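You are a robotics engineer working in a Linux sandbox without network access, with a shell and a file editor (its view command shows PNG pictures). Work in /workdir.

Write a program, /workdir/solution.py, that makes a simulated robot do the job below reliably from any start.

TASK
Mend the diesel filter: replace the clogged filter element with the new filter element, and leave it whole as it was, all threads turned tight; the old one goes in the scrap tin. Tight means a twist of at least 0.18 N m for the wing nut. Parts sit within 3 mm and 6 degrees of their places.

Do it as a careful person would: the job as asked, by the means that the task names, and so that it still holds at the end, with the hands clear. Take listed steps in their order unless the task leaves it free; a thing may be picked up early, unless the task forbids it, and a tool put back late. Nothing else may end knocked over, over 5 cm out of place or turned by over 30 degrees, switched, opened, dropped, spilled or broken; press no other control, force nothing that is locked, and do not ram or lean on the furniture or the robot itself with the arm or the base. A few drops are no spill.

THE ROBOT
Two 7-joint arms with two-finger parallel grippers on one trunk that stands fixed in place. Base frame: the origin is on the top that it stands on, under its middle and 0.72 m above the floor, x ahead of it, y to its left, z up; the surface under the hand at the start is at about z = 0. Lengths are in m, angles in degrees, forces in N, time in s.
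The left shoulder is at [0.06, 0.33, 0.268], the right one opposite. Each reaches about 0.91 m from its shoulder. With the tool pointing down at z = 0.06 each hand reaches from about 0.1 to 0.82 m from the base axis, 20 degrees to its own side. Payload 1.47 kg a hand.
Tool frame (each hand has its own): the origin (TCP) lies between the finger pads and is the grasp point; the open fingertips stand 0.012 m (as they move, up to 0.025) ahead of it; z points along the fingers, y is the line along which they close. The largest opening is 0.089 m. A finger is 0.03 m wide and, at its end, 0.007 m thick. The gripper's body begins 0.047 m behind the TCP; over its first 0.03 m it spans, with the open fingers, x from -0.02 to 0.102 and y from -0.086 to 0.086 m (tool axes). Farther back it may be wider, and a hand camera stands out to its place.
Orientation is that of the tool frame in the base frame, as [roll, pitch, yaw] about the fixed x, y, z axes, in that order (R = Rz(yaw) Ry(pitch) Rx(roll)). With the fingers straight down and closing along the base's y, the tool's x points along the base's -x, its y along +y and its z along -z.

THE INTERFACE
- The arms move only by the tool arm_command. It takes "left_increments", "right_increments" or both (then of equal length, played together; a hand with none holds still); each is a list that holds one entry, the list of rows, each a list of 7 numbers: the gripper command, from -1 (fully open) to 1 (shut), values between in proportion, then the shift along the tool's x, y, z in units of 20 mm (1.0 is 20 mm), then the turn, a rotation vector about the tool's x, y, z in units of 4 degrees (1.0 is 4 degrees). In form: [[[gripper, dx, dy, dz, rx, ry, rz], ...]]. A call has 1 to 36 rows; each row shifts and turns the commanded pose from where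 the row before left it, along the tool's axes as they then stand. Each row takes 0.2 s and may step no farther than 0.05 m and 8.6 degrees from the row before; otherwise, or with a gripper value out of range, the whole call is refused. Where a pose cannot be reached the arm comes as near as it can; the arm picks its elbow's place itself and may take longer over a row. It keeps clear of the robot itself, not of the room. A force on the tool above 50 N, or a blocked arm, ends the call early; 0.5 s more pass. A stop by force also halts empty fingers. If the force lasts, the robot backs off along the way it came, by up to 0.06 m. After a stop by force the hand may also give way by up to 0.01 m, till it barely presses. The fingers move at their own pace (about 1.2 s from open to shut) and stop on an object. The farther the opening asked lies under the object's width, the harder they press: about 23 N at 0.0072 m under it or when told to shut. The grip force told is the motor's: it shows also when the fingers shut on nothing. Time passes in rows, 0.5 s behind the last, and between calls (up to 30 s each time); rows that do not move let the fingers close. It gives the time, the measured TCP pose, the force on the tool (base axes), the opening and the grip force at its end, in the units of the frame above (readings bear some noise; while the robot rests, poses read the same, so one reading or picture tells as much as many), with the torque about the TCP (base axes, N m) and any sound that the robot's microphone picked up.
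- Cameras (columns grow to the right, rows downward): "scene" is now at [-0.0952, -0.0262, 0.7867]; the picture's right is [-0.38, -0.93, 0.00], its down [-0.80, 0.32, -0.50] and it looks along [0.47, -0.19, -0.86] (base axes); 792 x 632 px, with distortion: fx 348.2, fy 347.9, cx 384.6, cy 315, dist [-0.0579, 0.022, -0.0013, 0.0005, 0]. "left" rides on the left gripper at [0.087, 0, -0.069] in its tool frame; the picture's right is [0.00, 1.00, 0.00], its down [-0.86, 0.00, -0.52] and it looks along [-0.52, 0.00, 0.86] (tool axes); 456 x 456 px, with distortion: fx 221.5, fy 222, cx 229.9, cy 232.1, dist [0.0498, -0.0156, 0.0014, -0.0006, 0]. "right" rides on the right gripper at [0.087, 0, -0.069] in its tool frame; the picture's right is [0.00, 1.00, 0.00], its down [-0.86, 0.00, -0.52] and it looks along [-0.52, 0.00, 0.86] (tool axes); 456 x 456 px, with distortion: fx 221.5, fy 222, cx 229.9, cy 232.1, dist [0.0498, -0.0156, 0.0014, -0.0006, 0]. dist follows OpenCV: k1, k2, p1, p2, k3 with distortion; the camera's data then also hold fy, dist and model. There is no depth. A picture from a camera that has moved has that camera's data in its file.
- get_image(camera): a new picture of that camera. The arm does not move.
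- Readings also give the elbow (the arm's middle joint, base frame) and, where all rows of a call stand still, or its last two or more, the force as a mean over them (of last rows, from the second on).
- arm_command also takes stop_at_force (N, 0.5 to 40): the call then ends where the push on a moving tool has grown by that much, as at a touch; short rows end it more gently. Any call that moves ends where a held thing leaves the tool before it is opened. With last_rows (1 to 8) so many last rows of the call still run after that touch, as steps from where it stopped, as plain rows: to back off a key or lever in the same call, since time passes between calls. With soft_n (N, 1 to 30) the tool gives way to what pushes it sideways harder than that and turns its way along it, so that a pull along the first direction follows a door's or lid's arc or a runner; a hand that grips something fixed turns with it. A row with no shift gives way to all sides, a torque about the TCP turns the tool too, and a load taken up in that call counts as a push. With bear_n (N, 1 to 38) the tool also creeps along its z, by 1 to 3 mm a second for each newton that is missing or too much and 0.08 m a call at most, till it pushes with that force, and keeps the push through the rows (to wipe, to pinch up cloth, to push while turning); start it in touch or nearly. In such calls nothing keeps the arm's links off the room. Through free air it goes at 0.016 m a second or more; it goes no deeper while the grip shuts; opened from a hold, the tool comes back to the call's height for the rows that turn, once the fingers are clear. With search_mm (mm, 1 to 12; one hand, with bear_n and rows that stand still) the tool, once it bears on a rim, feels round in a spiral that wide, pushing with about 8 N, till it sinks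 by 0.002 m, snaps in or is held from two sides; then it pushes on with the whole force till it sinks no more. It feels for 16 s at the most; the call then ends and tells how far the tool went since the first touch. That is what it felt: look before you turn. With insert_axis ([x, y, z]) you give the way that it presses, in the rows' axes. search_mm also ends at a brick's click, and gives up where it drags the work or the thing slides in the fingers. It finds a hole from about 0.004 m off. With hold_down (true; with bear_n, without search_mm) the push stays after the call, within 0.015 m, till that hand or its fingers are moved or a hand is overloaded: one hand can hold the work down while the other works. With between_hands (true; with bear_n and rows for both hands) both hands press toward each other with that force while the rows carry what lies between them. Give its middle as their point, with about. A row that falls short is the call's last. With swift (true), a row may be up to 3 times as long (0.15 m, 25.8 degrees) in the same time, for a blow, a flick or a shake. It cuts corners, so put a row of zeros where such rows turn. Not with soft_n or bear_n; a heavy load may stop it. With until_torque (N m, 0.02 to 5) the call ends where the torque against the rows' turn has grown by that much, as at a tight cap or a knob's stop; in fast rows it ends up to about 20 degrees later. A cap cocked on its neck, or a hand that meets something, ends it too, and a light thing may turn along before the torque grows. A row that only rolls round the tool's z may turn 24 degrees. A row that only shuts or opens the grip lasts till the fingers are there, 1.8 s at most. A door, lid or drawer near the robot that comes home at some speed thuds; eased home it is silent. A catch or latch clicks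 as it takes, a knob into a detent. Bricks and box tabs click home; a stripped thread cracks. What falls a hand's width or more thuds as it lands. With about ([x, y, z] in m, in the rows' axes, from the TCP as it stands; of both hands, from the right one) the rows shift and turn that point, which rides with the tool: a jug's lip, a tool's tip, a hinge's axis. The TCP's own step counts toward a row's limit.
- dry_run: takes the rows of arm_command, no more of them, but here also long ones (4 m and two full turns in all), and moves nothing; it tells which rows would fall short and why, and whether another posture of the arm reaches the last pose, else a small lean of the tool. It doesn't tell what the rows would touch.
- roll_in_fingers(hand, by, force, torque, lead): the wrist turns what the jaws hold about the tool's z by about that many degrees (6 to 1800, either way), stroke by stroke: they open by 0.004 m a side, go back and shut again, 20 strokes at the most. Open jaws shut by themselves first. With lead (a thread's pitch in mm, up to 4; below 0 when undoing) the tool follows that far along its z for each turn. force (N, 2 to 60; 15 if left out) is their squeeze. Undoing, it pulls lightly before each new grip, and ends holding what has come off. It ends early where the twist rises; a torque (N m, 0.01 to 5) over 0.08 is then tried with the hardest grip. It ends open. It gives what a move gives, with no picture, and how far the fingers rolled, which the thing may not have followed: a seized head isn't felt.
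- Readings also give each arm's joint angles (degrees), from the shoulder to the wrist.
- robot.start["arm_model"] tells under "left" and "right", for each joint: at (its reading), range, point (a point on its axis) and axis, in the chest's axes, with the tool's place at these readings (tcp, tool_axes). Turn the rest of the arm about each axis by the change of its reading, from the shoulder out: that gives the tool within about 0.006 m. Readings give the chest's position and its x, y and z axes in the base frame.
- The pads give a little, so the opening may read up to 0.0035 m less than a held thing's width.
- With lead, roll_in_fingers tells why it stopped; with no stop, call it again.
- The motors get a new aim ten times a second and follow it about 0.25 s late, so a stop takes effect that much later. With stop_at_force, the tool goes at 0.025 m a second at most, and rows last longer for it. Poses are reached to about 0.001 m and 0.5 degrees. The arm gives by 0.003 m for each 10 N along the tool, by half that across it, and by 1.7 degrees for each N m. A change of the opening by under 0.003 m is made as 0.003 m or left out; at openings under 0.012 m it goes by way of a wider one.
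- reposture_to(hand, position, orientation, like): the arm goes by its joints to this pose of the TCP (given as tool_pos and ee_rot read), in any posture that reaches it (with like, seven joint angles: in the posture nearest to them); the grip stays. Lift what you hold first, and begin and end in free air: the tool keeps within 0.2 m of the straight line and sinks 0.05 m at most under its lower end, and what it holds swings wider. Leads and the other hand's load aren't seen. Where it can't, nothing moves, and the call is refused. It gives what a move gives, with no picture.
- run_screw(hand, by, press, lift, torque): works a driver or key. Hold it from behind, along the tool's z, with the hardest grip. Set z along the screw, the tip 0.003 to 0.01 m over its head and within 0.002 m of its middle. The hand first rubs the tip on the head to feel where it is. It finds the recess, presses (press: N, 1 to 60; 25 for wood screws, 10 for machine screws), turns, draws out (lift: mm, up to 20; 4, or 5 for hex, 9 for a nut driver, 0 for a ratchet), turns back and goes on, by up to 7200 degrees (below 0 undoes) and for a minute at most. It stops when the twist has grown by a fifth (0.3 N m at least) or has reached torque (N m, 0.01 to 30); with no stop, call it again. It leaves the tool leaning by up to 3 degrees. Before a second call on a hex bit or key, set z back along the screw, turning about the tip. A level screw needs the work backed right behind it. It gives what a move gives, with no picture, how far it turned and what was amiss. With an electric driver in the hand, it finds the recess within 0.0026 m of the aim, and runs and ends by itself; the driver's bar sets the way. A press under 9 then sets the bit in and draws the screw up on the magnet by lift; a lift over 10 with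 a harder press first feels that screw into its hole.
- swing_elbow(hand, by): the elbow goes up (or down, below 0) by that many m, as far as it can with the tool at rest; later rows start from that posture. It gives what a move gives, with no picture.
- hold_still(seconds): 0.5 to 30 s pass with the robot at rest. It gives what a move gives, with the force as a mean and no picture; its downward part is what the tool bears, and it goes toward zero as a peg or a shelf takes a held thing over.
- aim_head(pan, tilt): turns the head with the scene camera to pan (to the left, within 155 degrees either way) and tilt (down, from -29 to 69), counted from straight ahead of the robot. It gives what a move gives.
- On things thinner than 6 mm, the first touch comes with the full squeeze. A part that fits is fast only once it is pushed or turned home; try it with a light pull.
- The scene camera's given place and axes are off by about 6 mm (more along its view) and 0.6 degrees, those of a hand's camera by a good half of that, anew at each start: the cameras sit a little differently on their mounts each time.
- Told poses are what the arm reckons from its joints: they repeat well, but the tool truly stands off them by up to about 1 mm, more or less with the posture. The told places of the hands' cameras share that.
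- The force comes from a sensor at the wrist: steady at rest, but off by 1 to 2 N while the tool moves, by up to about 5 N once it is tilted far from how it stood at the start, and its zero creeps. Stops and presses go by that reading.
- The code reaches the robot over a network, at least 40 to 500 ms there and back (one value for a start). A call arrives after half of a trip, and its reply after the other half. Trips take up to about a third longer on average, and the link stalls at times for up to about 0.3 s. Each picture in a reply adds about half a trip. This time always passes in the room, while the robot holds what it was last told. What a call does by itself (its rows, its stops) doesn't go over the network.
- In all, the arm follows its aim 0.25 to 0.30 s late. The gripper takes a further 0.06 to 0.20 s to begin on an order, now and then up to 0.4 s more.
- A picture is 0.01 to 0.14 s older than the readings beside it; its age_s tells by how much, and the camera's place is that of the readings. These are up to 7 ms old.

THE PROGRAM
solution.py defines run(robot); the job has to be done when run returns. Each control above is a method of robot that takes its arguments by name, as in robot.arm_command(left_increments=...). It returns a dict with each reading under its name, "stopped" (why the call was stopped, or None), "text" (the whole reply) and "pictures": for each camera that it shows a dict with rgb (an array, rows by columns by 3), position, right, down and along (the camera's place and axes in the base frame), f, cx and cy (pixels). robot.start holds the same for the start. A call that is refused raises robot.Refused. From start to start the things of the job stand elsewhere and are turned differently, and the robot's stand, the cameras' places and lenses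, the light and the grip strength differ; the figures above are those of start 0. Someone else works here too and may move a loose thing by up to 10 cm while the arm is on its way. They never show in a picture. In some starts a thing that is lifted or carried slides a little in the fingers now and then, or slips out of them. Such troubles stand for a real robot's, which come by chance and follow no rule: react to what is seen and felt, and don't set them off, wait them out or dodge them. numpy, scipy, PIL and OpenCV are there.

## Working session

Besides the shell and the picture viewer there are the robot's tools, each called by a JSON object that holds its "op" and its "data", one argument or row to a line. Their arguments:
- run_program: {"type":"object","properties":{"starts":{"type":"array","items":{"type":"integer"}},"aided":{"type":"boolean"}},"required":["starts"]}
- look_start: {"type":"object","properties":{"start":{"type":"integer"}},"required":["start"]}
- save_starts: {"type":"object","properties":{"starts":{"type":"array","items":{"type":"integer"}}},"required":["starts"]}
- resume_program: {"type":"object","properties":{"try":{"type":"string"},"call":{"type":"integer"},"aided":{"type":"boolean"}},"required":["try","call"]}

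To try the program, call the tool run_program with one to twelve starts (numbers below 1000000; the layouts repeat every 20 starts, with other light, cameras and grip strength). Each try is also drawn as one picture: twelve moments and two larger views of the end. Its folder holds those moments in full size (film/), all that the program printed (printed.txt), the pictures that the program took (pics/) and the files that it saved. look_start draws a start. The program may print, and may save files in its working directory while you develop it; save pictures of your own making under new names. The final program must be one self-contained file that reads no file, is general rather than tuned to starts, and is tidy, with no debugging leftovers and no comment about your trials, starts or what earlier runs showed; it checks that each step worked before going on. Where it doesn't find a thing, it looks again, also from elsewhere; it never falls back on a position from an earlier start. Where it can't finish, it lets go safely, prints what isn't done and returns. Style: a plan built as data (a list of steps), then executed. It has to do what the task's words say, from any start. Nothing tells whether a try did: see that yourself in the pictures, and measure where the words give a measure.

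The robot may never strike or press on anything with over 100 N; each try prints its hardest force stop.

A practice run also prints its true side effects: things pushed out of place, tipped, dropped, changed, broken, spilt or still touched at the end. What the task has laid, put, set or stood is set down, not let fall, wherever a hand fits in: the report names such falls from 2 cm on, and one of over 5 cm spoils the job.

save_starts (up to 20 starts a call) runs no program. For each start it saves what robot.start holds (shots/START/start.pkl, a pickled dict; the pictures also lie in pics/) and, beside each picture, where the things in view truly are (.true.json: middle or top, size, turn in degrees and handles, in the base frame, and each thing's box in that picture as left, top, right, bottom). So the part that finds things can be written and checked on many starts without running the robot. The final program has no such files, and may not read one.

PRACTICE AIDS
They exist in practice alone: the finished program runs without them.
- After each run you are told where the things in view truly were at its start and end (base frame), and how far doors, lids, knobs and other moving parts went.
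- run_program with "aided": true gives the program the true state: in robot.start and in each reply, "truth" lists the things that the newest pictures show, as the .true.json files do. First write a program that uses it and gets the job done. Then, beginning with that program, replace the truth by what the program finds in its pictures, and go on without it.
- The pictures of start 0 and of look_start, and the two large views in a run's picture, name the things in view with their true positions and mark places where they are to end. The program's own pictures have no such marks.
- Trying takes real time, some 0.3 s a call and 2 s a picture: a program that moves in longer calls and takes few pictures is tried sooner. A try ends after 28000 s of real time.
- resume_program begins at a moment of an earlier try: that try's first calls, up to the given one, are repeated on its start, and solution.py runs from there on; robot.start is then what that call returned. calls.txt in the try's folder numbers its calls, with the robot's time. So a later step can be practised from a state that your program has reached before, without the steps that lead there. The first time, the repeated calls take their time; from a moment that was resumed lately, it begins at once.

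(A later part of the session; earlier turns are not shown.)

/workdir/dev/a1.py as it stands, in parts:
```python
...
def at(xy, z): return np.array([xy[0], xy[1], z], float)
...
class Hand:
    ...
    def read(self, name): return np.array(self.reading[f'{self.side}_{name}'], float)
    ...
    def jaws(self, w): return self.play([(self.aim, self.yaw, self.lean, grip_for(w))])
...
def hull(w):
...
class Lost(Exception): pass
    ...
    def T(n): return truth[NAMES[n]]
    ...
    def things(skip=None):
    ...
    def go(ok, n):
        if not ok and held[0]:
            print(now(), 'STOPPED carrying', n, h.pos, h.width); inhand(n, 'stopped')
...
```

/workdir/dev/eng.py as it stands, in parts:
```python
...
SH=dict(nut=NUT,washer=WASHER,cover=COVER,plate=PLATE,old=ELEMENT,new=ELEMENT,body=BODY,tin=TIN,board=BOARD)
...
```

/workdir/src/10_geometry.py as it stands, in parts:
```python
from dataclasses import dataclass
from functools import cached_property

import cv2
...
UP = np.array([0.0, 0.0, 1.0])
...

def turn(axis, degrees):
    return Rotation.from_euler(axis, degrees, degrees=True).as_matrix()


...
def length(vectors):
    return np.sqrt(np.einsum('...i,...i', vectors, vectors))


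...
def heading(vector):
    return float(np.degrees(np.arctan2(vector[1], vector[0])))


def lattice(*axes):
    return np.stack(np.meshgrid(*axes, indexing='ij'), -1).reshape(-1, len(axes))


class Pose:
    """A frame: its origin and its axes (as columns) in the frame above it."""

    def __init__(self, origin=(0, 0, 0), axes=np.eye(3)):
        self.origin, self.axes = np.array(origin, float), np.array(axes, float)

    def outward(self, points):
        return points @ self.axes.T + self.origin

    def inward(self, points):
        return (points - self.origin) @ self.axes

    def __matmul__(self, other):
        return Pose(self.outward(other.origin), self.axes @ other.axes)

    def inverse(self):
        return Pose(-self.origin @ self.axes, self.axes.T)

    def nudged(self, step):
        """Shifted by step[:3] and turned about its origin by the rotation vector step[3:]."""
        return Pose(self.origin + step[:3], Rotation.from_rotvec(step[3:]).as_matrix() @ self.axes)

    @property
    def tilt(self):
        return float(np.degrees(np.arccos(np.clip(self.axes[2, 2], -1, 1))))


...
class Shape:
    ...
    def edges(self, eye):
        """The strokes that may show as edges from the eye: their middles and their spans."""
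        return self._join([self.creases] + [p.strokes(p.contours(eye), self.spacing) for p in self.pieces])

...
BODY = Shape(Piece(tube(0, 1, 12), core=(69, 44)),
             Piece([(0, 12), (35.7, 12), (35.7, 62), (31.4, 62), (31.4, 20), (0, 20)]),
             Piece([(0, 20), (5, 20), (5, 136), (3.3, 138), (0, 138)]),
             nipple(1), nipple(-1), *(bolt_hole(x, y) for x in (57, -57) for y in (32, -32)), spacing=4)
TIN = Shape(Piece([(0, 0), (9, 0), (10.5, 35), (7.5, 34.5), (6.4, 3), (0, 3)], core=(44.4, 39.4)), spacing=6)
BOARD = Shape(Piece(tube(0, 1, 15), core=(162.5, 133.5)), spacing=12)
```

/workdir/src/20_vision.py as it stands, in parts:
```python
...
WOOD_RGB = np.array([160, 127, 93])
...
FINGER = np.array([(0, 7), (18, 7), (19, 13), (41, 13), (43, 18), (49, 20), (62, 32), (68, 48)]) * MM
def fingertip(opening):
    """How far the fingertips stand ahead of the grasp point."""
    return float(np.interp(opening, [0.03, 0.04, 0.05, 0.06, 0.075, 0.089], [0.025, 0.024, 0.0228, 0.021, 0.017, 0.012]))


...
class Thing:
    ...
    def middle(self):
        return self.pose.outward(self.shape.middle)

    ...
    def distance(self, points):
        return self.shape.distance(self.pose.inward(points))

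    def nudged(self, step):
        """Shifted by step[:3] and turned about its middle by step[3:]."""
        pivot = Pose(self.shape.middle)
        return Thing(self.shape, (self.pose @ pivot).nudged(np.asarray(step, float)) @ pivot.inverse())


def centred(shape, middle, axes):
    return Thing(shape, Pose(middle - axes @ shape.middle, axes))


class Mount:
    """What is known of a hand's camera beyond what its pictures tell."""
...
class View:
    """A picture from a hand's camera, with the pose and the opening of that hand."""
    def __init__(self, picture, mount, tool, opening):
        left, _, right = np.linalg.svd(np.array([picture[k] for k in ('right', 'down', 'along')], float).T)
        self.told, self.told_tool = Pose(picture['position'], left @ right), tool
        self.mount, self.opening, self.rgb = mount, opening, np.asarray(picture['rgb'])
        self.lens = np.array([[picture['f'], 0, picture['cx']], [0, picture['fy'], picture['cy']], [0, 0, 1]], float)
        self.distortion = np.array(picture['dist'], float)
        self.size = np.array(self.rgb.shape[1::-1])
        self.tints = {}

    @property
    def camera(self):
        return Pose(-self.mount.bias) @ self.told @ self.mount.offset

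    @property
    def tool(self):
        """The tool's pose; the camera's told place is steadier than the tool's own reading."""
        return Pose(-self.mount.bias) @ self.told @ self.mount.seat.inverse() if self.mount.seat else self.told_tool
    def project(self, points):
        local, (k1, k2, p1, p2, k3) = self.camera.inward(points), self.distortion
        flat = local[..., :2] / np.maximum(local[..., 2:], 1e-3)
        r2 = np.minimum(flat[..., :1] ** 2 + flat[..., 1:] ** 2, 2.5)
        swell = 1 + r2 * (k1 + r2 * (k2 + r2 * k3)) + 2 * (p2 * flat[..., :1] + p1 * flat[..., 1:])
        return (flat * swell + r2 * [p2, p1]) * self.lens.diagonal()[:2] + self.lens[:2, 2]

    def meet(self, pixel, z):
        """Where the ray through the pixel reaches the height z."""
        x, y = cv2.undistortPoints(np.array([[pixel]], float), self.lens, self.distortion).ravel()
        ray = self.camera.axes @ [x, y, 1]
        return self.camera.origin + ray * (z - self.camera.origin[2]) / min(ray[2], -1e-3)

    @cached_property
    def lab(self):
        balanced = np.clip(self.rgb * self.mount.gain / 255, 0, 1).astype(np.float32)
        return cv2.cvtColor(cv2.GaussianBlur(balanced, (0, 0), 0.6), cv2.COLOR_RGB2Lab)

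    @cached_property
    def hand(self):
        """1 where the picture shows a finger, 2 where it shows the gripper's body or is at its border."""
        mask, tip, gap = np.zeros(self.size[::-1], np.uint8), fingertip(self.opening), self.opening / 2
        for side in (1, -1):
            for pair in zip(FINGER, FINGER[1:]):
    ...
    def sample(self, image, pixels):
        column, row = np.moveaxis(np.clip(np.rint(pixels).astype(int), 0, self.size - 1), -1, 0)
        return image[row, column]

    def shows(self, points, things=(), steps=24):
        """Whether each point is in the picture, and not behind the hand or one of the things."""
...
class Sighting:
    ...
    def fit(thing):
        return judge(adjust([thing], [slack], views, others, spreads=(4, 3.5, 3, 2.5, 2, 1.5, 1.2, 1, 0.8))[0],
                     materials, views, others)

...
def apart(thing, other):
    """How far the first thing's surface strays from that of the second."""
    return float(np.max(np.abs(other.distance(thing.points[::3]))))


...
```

```bash
cd /workdir; python3 - <<'E'
import re
p='src/10_geometry.py'; s=open(p).read()
s=s.replace("from functools import cached_property\n","from functools import cached_property, lru_cache\nfrom typing import NamedTuple\n")
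s=s.replace("def turn(axis, degrees):\n    return Rotation.from_euler(axis, degrees, degrees=True).as_matrix()","def turn(axes, degrees):\n    return Rotation.from_euler(axes, degrees, degrees=True).as_matrix()")
s=s.replace("def lattice(*axes):","def wrapped(degrees, period=360):\n    return (degrees + period / 2) % period - period / 2\n\n\ndef lattice(*axes):")
s=s.replace("class Pose:","def patch(middle, half, spacing):\n    \"\"\"A square grid of spots (x, y) round the middle.\"\"\"\n    return middle[:2] + lattice(*[np.arange(-half, half + 1e-6, spacing)] * 2)\n\n\nclass Pose:")
open(p,'w').write(s)
p='src/20_vision.py'; s=open(p).read()
s=s.replace("""    @property
    def points(self):
        return self.pose.outward(self.shape.hull)""","""    @cached_property
    def points(self):
        return self.pose.outward(self.shape.hull)""")
s=s.replace("""    def nudged(self, step):
        \"\"\"Shifted by step[:3] and turned about its middle by step[3:].\"\"\"""","""    def carried(self, motion):
        return Thing(self.shape, motion @ self.pose)

    def nudged(self, step):
        \"\"\"Shifted by step[:3] and turned about its middle by step[3:].\"\"\"""")
s=s.replace("""        self.tints = {}

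""","""        self.tints = {}

    def refresh(self):
        \"\"\"Forgets what was worked out with an earlier state of the mount.\"\"\"
        self.tints = {}
        for name in ('lab', 'hand', 'grain'):
            vars(self).pop(name, None)

""")
s+='''

def balance(mount, views, board, things):
    """Finds the camera's colour cast from the bare wood of the board."""
    points = board.pose.outward(board.shape.skin[board.shape.normals[:, 2] > 0.9] * 0.9 + 0.1 * board.shape.height * UP)
    colours = np.vstack([view.sample(view.rgb, view.project(points[view.shows(points, things)])) for view in views])
    gain = WOOD_RGB / np.median(colours, axis=0)
    mount.gain = gain / gain[1]
'''
open(p,'w').write(s)
E
python3 - <<'E'
exec(open('/workdir/dev/eng.py').read())
top=BOARD.skin[BOARD.normals[:,2]>0.9]; print(len(BOARD.skin),len(top),[(n,len(s.hull),round(s.reach,4),round(s.radius,4)) for n,s in SH.items()]); print(len(BODY.skin[BODY.normals[:,2]>.9]), len(TIN.skin[TIN.normals[:,2]>.9]))
E
```

```text
50 0 [('nut', 408, 0.025, 0.0245), ('washer', 252, 0.0151, 0.0149), ('cover', 1240, 0.0528, 0.04), ('plate', 444, 0.0229, 0.022), ('old', 596, 0.0435, 0.0259), ('new', 596, 0.0435, 0.0259), ('body', 1756, 0.1073, 0.0821), ('tin', 526, 0.0718, 0.0697), ('board', 246, 0.208, 0.2079)]
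160 30
```

```bash
cd /workdir; python3 - <<'E'
p='src/20_vision.py'; s=open(p).read()
s=s.replace("    points = board.pose.outward(board.shape.skin[board.shape.normals[:, 2] > 0.9] * 0.9 + 0.1 * board.shape.height * UP)\n","    points = board_spots(board, margin=0.015, spacing=0.02)\n")
s=s.replace("def balance(mount,","""def board_spots(board, margin, spacing):
    \"\"\"A grid of points on top of the board that keeps the margin from its edges.\"\"\"
    halves = BOARD.hull.max(0)[:2] - margin
    axes = [np.linspace(-half, half, round(2 * half / spacing) + 1) for half in halves]
    return board.pose.outward(lattice(*axes, [BOARD.height]))


def balance(mount,""")
open(p,'w').write(s)
E
cat > src/30_motion.py <<'E'


# ---------------------------------------------------------------- motion

FULLY_OPEN = 0.0887


class Trouble(Exception):
    """Something did not go as it should."""


class Slip(Trouble):
    """What the hand held has left it."""


class Stance(NamedTuple):
    """A pose of the tool and an opening of its jaws.

    At yaw 0 the tool points down and closes along y, with its camera on the robot's side.
    Lean tips it about the line along which it closes, so that the camera rises.
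    """
    position: np.ndarray
    yaw: float
    lean: float = 0.0
    opening: float = FULLY_OPEN
    roll: float = 0.0

    @property
    def pose(self):
        return Pose(self.position, turn('ZXY', [self.yaw, self.roll, 180 + self.lean]))

    def but(self, **changes):
        return self._replace(**changes)

    def shifted(self, step):
        return self.but(position=self.position + step)

    def at_height(self, z):
        return self.but(position=at(self.position, z))

    def toward(self, goal, step=0.03, swing=8.0):
        """The stances on the straight way to the goal, at most step (m) and swing (degrees) apart."""
        first, last = (np.array([*s.position, s.yaw, s.lean, s.roll]) for s in (self, goal))
        count = int(np.ceil(max(length((last - first)[:3]) / step, length((last - first)[3:]) / swing, 1) - 1e-6))
        return [Stance(row[:3].round(4), row[3], row[4], goal.opening, row[5]) for row in np.linspace(first, last, count + 1)[1:]]

    def through(self, goals, step=0.03, swing=8.0):
        return [stance for start, goal in zip([self, *goals], goals) for stance in start.toward(goal, step, swing)]


@lru_cache(maxsize=None)
def hand_hull(millimetres):
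    """Points on the fingers, the gripper, its camera and the wrist, in the tool's frame, at that opening."""
    gap, tip, parts = millimetres * MM / 2, fingertip(millimetres * MM), []
    for back in np.arange(0, tip + 0.047, 0.006):
        outer = min(gap + np.interp(back, *FINGER.T), 0.086)
        parts.append(lattice(np.linspace(-0.015, 0.015, 5), [-outer, -gap, gap, outer], [tip - back]))
    parts.append(lattice([-0.023, 0, 0.023], np.linspace(-0.088, 0.088, 13), [-0.045, -0.061, -0.077]))
    parts.append(lattice(np.linspace(0.04, 0.105, 5), np.linspace(-0.06, 0.06, 9), [-0.045, -0.077]))
    parts.append(lattice([-0.044, 0.05, 0.105], np.linspace(-0.06, 0.06, 7), [-0.09, -0.11, -0.135, -0.16]))
    parts.append(lattice([-0.05, 0, 0.05], [-0.05, 0, 0.05], np.linspace(-0.32, -0.185, 6)))
    return np.vstack(parts)


def outline(stance):
    """The hand's hull in that stance, in the base frame."""
    return stance.pose.outward(hand_hull(round(stance.opening / MM)))


class Hand:
    """One arm with its gripper and its camera; it keeps count of the stance that it was last told."""

    def __init__(self, robot, side):
        self.robot, self.side, self.reading, self.mount = robot, side, robot.start, Mount()
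        self.aim = self.measured(Stance(np.zeros(3), 0))

    def read(self, name):
        return np.array(self.reading[f'{self.side}_{name}'], float)

    @property
    def pose(self):
        return Pose(self.read('tool_pos'), turn('xyz', self.read('ee_rot')))

    def measured(self, near):
        """The stance as it is read, with its yaw wound like that of a stance near it."""
        yaw, roll, pitch = Rotation.from_matrix(self.pose.axes).as_euler('ZXY', degrees=True)
        return Stance(self.pose.origin, near.yaw + wrapped(yaw - near.yaw), wrapped(pitch - 180), near.opening, roll)

    def miss(self, stance):
        """How far the hand is from the stance; a degree counts as a millimetre."""
        step = self.pose.inverse() @ stance.pose
        return length(step.origin) + np.degrees(Rotation.from_matrix(step.axes).magnitude()) * MM

    def rows(self, path):
        rows = []
        for before, after in zip([self.aim, *path], path):
            step = before.pose.inverse() @ after.pose
            spin = Rotation.from_matrix(step.axes).as_rotvec(degrees=True)
            rows.append([max(1 - 2 * after.opening / FULLY_OPEN, -1), *step.origin / 0.02, *spin / 4])
        return {f'{self.side}_increments': [np.round(rows, 6).tolist()]}

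    def follow(self, path, **guard):
        """Goes through the stances; False if the guard (stop_at_force on an upright way, until_torque) ended that."""
        for first in range(0, len(path), 36):
            start, leg = self.aim, path[first:first + 36]
            self.reading = self.robot.arm_command(**self.rows(leg), **guard)
            self.aim, stopped, text = leg[-1], self.reading['stopped'], self.reading['text']
            if "on the row's line" in text:
                self.aim = min(leg, key=self.miss).at_height(self.pose.origin[2])
                return False
            if stopped or 'out of reach' in text or self.miss(self.aim) > 8 * MM:
                self.aim = self.measured(min([start, *leg][::-1], key=self.miss))._replace(opening=leg[-1].opening)
                if 'left the tool' in text:
                    raise Slip('it slipped out of the hand')
                if stopped and 'grew' in text:
                    return False
                raise Trouble(f'the {self.side} arm did not get there ({stopped or "out of reach"})')
        return True

    def move(self, goal, step=0.03, swing=8.0, **guard):
        return self.follow(self.aim.toward(goal, step, swing), **guard)

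    def set_jaws(self, opening):
        self.move(self.aim.but(opening=opening))

    def rest(self, seconds=0.5):
        self.reading = self.robot.hold_still(seconds=seconds)

    def reaches(self, goals):
        """Whether the arm can go through these stances from where it is."""
        try:
            return 'fall short' not in self.robot.dry_run(**self.rows(self.aim.through(goals, 0.2, 45)))['text']
        except self.robot.Refused:
            return False

    def reposture(self, goal, joints):
        """Goes to the stance by the joints, into the posture nearest to the given joint angles."""
        orientation = Rotation.from_matrix(goal.pose.axes).as_euler('xyz', degrees=True)
        self.reading = self.robot.reposture_to(hand=self.side, position=goal.position.tolist(),
                                               orientation=orientation.tolist(), like=joints.tolist())
        self.aim = self.measured(goal.but(opening=self.aim.opening))

    def look(self):
        picture = self.robot.get_image(camera=self.side)['pictures'][self.side]
        return View(picture, self.mount, self.pose, float(self.read('width')))
E
cat > src/40_bench.py <<'E'


# ---------------------------------------------------------------- the things and the room between them

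def ways_up(step, most):
    """Attitudes of a round thing, about so many degrees apart, up to the given tilt."""
    found = []
    for tilt in np.arange(0, most + 1, step):
        span = 180 if tilt == most else 360
        yaws = np.linspace(0, span, max(1, round(span * np.sin(np.radians(tilt)) / step)), endpoint=False)
        found += [turn('ZY', [yaw, tilt]) for yaw in yaws]
    return found


NUT_TILTS = [(x, 0) for x in range(-150, 181, 30)] + [(0, y) for y in (-55, -28, 28, 55)]


@dataclass(frozen=True)
class Kind:
    """How a thing looks and how it is handled; heights count from its foot."""
    title: str
    shape: Shape
    materials: tuple
    attitudes: list            # the ways in which it may lie
    seat: float = 0.0          # how far over the foot of the filter body it sits
    hold: float = 0.0          # the height of the grasp point when it is taken upright
    mouth: float = 0.0         # the height at which its hole begins to fit the stud closely
    waists: tuple = ()         # the heights at which it can be pinched when it lies
    rights: float = 20.0       # the tilt from which it rocks upright by itself
    period: float = 30.0       # the turn about its axis from one way to grip it to the next
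    either_end: bool = False   # whether it is the same upside down


def element(title, materials):
    return Kind(title, ELEMENT, materials, ways_up(18, 90), 0.020, 0.075, waists=(0.013, 0.035, 0.057), either_end=True)


KINDS = {
    'nut': Kind('wing nut', NUT, ('steel',), [turn('ZXY', [yaw, *tilt]) for yaw in range(0, 180, 20) for tilt in NUT_TILTS],
                0.130, 0.038, waists=(0.014,), rights=30, period=180),
    'washer': Kind('copper washer', WASHER, ('copper',), ways_up(22.5, 90), 0.125, 0.0257, waists=(0.0025,), rights=60,
                   either_end=True),
    'cover': Kind('filter cover', COVER, ('paint',), ways_up(22.5, 180), 0.0555, 0.084, 0.050, waists=(0.03,), rights=25),
    'plate': Kind('pressure plate', PLATE, ('brass',), ways_up(22.5, 180), 0.090, 0.029, waists=(0.0015,), rights=70),
    'old': element('clogged filter element', ('soot',)),
    'new': element('new filter element', ('paper', 'steel')),
    'tin': Kind('scrap tin', TIN, ('steel',), [turn('z', yaw) for yaw in range(0, 180, 12)]),
    'body': Kind('filter body', BODY, ('steel',), [turn('z', yaw) for yaw in range(0, 180, 5)]),
}

UPRIGHT = 8                 # a thing tilted less than this stands
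ON_ITS_SIDE = 97            # the tilt at which a thing that was upside down is laid on the way to standing
YAW_RANGE = (-265, 30)      # what the right wrist turns through
GRAZE = 3 * MM              # heights are known so much better than places
AMPLE = 12 * MM             # more room than this is no better


def windings(first, period):
    """The yaws within the wrist's range that lie a multiple of the period from the first."""
    low, high = YAW_RANGE
    return np.arange(low + (first - low) % period, high + 1e-6, period)


def thickness(thing, pose):
    """The opening at which the fingers of a tool at that pose meet the thing."""
    x, y, z = pose.inward(thing.points).T
    return 2 * float(np.abs(y[(np.abs(x) < 0.015) & (z < 0.0242)]).max(initial=0))


class Bench:
    """What is known of the things on the bench, and where that leaves room for the hand."""

    def __init__(self):
        self.board, self.things = None, {}

    def others(self, *names):
        return [thing for name, thing in self.things.items() if name not in names]

    def seat(self, name):
        """The part as it sits in the whole filter."""
        return Thing(KINDS[name].shape, self.things['body'].pose @ Pose(KINDS[name].seat * UP))

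    @property
    def stud_top(self):
        return self.things['body'].pose.outward(BODY.height * UP)

    def on_stud(self, name):
        pose = self.things[name].pose
        return length((pose.origin - self.stud_top)[:2]) < 6 * MM and pose.tilt < 2 * UPRIGHT

    def move_filter(self, body):
        motion = body.pose @ self.things['body'].pose.inverse()
        self.things.update({name: thing.carried(motion) for name, thing in self.things.items() if self.on_stud(name)})

    def in_tin(self, thing):
        return bool(np.all(np.abs(self.things['tin'].pose.inward(thing.middle)) < [0.04, 0.035, 0.05]))

    @staticmethod
    def room(clouds, things, ample=AMPLE):
        """For each cloud of points, its least distance from the things."""
        points = clouds.reshape(-1, 3)
        gaps = np.full(len(points), ample)
        for thing in things:
            near = np.flatnonzero(length(points - thing.middle) < thing.shape.reach + ample)
            gaps[near] = np.minimum(gaps[near], thing.distance(points[near]))
        return gaps.reshape(clouds.shape[:-1]).min(-1)

    def drawback(self, stance, positions, things):
        """What speaks against the stance at each of the positions, in mm of room; infinite where the hand doesn't fit.

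        Nothing is known of what stands round the board, so the hand had better be high where it is far out.
        """
        clouds = outline(stance.but(position=GRAZE * UP)) + positions[:, None]
        room, lowest = self.room(clouds, things), clouds[:, clouds[0, :, 2] < clouds[0, :, 2].min() + 0.02]
        ground = np.minimum(self.room(lowest, [self.board]), lowest[..., 2].min(-1))
        beyond = self.board.distance(clouds[:, ::7] * [1, 1, 0] + 0.007 * UP)
        exposed = np.mean((beyond > 0) * np.maximum(0.06 + 0.5 * beyond - clouds[:, ::7, 2], 0), -1)
        return np.where((room > 1.5 * MM) & (ground > GRAZE), (0.3 * exposed - room) / MM, np.inf)

    def plain_grips(self, name):
        """The ways to take a standing part from above, each with its drawback."""
        kind, thing = KINDS[name], self.things[name]
        position = thing.pose.outward(kind.hold * UP)
        yaws = windings(heading(thing.pose.axes[:, 0]) if kind.period > 90 else 0, kind.period)
        width = thickness(thing, Stance(position, yaws[0]).pose)
        if self.on_stud(name):
            return [(0, Stance(position, yaws[yaws < 10].max(), 0, width + 0.016))]
        grips = [(penalty, Stance(position, yaw, 0, width + slack)) for yaw in yaws for slack, penalty in ((0.016, 0), (0.008, 5))]
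        return [(penalty + self.drawback(grip, position[None], self.others(name))[0], grip) for penalty, grip in grips]

    def pinches(self, name, leans):
        """The ways to take a part across a level diameter, however it lies, each with its drawback."""
        kind, thing, found = KINDS[name], self.things[name], []
        axis = thing.pose.axes[:, 2]
        yaws = (windings(heading(axis), 180) if length(axis[:2]) > np.sin(np.radians(UPRIGHT)) else
                windings(heading(thing.pose.axes[:, 1]), kind.period))
        contacts = lattice([-0.008, 0, 0.008], [0], [0.004, 0.009, 0.014, 0.019])
        for yaw, lean, waist in lattice(yaws, leans, kind.waists):
            stance = Stance(thing.pose.outward(waist * UP), yaw, lean)
            width = thickness(thing, stance.pose)
            stance = stance.but(opening=min(width + 0.016, FULLY_OPEN))
            positions = stance.pose.outward(-contacts)
            costs = (self.drawback(stance, positions, self.others(name)) + 0.05 * abs(lean) + 60 * abs(waist - kind.shape.middle[2])
                     + 0.2 * length(contacts - 0.008 * UP) / MM + np.where(contacts[:, 2] < fingertip(width) - 0.004, 0, np.inf))
            found += [(cost, stance.but(position=position)) for cost, position in zip(costs, positions) if np.isfinite(cost)]
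        return found

    def turnings(self, name):
        """The ways to bring a part nearer to standing in the clear: drawback, grip, and the lean at which to let go."""
        kind, thing, found = KINDS[name], self.things[name], []
        leans = np.arange(-50, 86, 5)
        ups = np.array([Stance(UP, 0, lean).pose.axes[2] for lean in leans]).T
        for cost, grip in self.pinches(name, range(-40, 81, 10)):
            load = thing.carried(grip.pose.inverse())
            cosines = load.pose.axes[:, 2] @ ups
            tilts = np.degrees(np.arccos(np.clip(np.abs(cosines) if kind.either_end else cosines, -1, 1)))
            clear = np.min(hand_hull(round(thickness(load, Pose()) / MM)) @ ups, 0) - np.min(load.points @ ups, 0)
            costs = np.where(tilts <= kind.rights, 0.5 * tilts, 60 + np.abs(tilts - ON_ITS_SIDE)) + 0.05 * np.abs(leans)
            best = np.argmin(np.where(clear > 0.5 * MM, costs, np.inf))
            if clear[best] > 0.5 * MM:
                found.append((cost + costs[best], grip, leans[best]))
        return found

    def landings(self, load, stance, things):
        """Stances with that lean and opening in which the load (in the tool's frame) stands free on the board."""
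        points = load.points @ stance.but(yaw=0).pose.axes.T
        foot = at((points.min(0) + points.max(0)) / 2, points[:, 2].min())
        radius = length((points - foot)[:, :2]).max()
        spots = board_spots(self.board, radius + 0.01, 0.014)
        free = self.room(spots[:, None] + np.outer(np.arange(0.001, 0.07, 0.006), UP), things, radius + 0.03) - radius
        spots, free, found = spots[free > 5 * MM], free[free > 5 * MM], []
        for yaw in windings(0, 45) if len(spots) else ():
            positions = spots - turn('z', yaw) @ foot
            costs = (self.drawback(stance.but(yaw=yaw), positions, things) - 0.4 * free / MM
                     + 20 * length((spots - self.stud_top)[:, :2]) + 0.005 * abs(yaw - stance.yaw))
            for _ in range(3):
                best = np.argmin(costs)
                found.append((costs[best], stance.but(position=positions[best], yaw=yaw)))
                costs[length(spots - spots[best]) < 0.06] = np.inf
        return found


def best_first(options):
    """The options that have a finite drawback, without it, in its order."""
    return [option[1:] if len(option) > 2 else option[1]
            for option in sorted(options, key=lambda option: option[0]) if np.isfinite(option[0])]
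E
cat > /tmp/p1.py <<'E'
exec(open('/workdir/dev/eng.py').read())
import json
NM={'filter body':'body','scrap tin':'tin','new filter element':'new'}
def bench_of(k):
    d=json.load(open(glob.glob(f'/workdir/shots/{k}/pics/*scene.true.json')[0])); d=d if isinstance(d,list) else d['things']; b=Bench(); T={x['name']:x for x in d}
    c=np.array(T['filter body']['centre']); b.things['body']=Thing(BODY,Pose(at(c,.015),turn('z',-90))); b.board=Thing(BOARD,Pose(at(c,0)+[0,-.075,0],turn('z',-90)))
    for n in ['old','plate','cover','washer','nut']: b.things[n]=b.seat(n)
    t=T['scrap tin']; b.things['tin']=centred(TIN,np.array(t['centre']),turn('z',t['yaw']))
    t=T['new filter element']; b.things['new']=centred(ELEMENT,np.array(t['centre']),turn('ZY',[t['yaw']-90,t['tilt']]))
    return b
if __name__=='__main__':
  for k in range(int(sys.argv[1]),20,2):
    b=bench_of(k); F=at(b.stud_top,0); o=f'{k}:'; t0=time.time()
    if b.things['new'].pose.tilt>45:
        g,lean=best_first(b.turnings('new'))[0]; load=b.things['new'].carried(g.pose.inverse()); L=min(b.landings(load,g.but(lean=lean),b.others('new')),key=lambda o:o[0])
        b.things['new']=centred(ELEMENT,at(load.carried(L[1].pose).middle,.05),np.eye(3)); o+=f' erect y{g.yaw:.0f} l{g.lean:.0f}>{lean} {np.round(load.middle*1e3)} to {np.round((b.things["new"].middle-F)[:2]*1e3)} y{L[1].yaw:.0f} {L[0]:.0f} {time.time()-t0:.0f}s|'
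    ph=Thing(ELEMENT,Pose(b.things['tin'].pose.origin))
    for n in ['nut','washer','cover','plate']:
        g=b.plain_grips(n)[0][1]; load=b.things[n].carried(g.pose.inverse()); L=min(b.landings(load,g,b.others(n)+[ph]),key=lambda o:o[0]); b.things[n]=load.carried(L[1].pose)
        o+=f' {n[0]}{np.round((b.things[n].middle-F)[:2]*1e3).astype(int)}{L[1].yaw:.0f}:{L[0]:.0f}'
    b.things['old']=ph; o+=' |'
    for n in ['new','plate','cover','washer','nut']:
        c,g=min(b.plain_grips(n),key=lambda o:o[0]); o+=f' {c:.0f}'; b.things[n]=b.seat(n)
    print(o,f'{time.time()-t0:.0f}s',flush=True)
E
python3 /tmp/p1.py 0 > /tmp/o0 2>&1 & python3 /tmp/p1.py 1 > /tmp/o1 2>&1; wait; cat /tmp/o0 /tmp/o1
```

```text
0: n[100  11]-135:-22 w[-96  -6]0:-22 c[  70 -118]0:-15 p[-103   56]0:-20 | -12 -12 -12 -12 -12 3s
2: n[100  11]-135:-22 w[-96  -6]0:-22 c[  42 -146]0:-21 p[103 -68]-90:-21 | -12 -12 -12 -12 -12 2s
4: erect y-6 l-30>60 [-19.   0.  20.] to [ 99. -89.] y0 -21 1s| n[100  11]-135:-22 w[-96  -6]0:-22 c[  85 -188]0:-20 p[-103   56]0:-20 | -12 -12 -12 -12 -12 3s
6: erect y6 l-20>70 [-21.   0.  17.] to [  28. -132.] y0 -21 2s| n[100  11]-135:-22 w[-96  -6]0:-22 c[  85 -188]0:-13 p[103 -68]-90:-21 | -12 -12 -12 -12 -12 3s
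8: n[100  11]-135:-22 w[-96  -6]0:-22 c[  56 -188]0:-14 p[-103   56]0:-20 | -12 -12 -12 -12 -12 1s
10: n[100  11]-135:-22 w[-96  -6]0:-22 c[ -84 -132]0:-19 p[103 -68]-90:-21 | -12 -12 -12 -12 -12 2s
12: n[100  11]-135:-22 w[-96  -6]0:-22 c[  85 -118]0:-18 p[-103   56]0:-20 | -12 -12 -12 -12 -12 2s
14: erect y5 l-20>70 [-21.   0.  17.] to [ 99. -89.] y-90 -21 1s| n[100  11]-135:-22 w[-96  -6]0:-22 c[  85 -188]0:-20 p[-103  -82]-45:-21 | -12 -12 -12 -12 -12 2s
16: erect y-177 l40>-50 [17. -0. 23.] to [  14. -132.] y-180 -21 1s| n[100  11]-135:-22 w[-96  -6]0:-22 c[  85 -188]0:-18 p[102 -68]-90:-21 | -12 -12 -12 -12 -12 3s
18: n[100  11]-135:-22 w[-96  -6]0:-22 c[  14 -146]0:-20 p[103 -68]-90:-21 | -12 -12 -12 -12 -12 3s
1: erect y4 l-30>60 [-19.   0.  20.] to [   0. -132.] y0 -21 1s| n[100  11]-135:-22 w[-96  -6]0:-22 c[  85 -188]0:-20 p[102 -68]-90:-21 | -12 -12 -12 -12 -12 3s
3: erect y-14 l-30>60 [-19.   0.  20.] to [  14. -132.] y0 -21 1s| n[100  11]-135:-22 w[-96  -6]0:-22 c[  85 -188]0:-18 p[103 -68]-90:-21 | -12 -12 -12 -12 -12 3s
Traceback (most recent call last):
  File "/tmp/p1.py", line 13, in <module>
    b=bench_of(k); F=at(b.stud_top,0); o=f'{k}:'; t0=time.time()
  File "/tmp/p1.py", line 6, in bench_of
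    c=np.array(T['filter body']['centre']); b.things['body']=Thing(BODY,Pose(at(c,.015),turn('z',-90))); b.board=Thing(BOARD,Pose(at(c,0)+[0,-.075,0],turn('z',-90)))
               ~^^^^^^^^^^^^^^^
KeyError: 'filter body'
```

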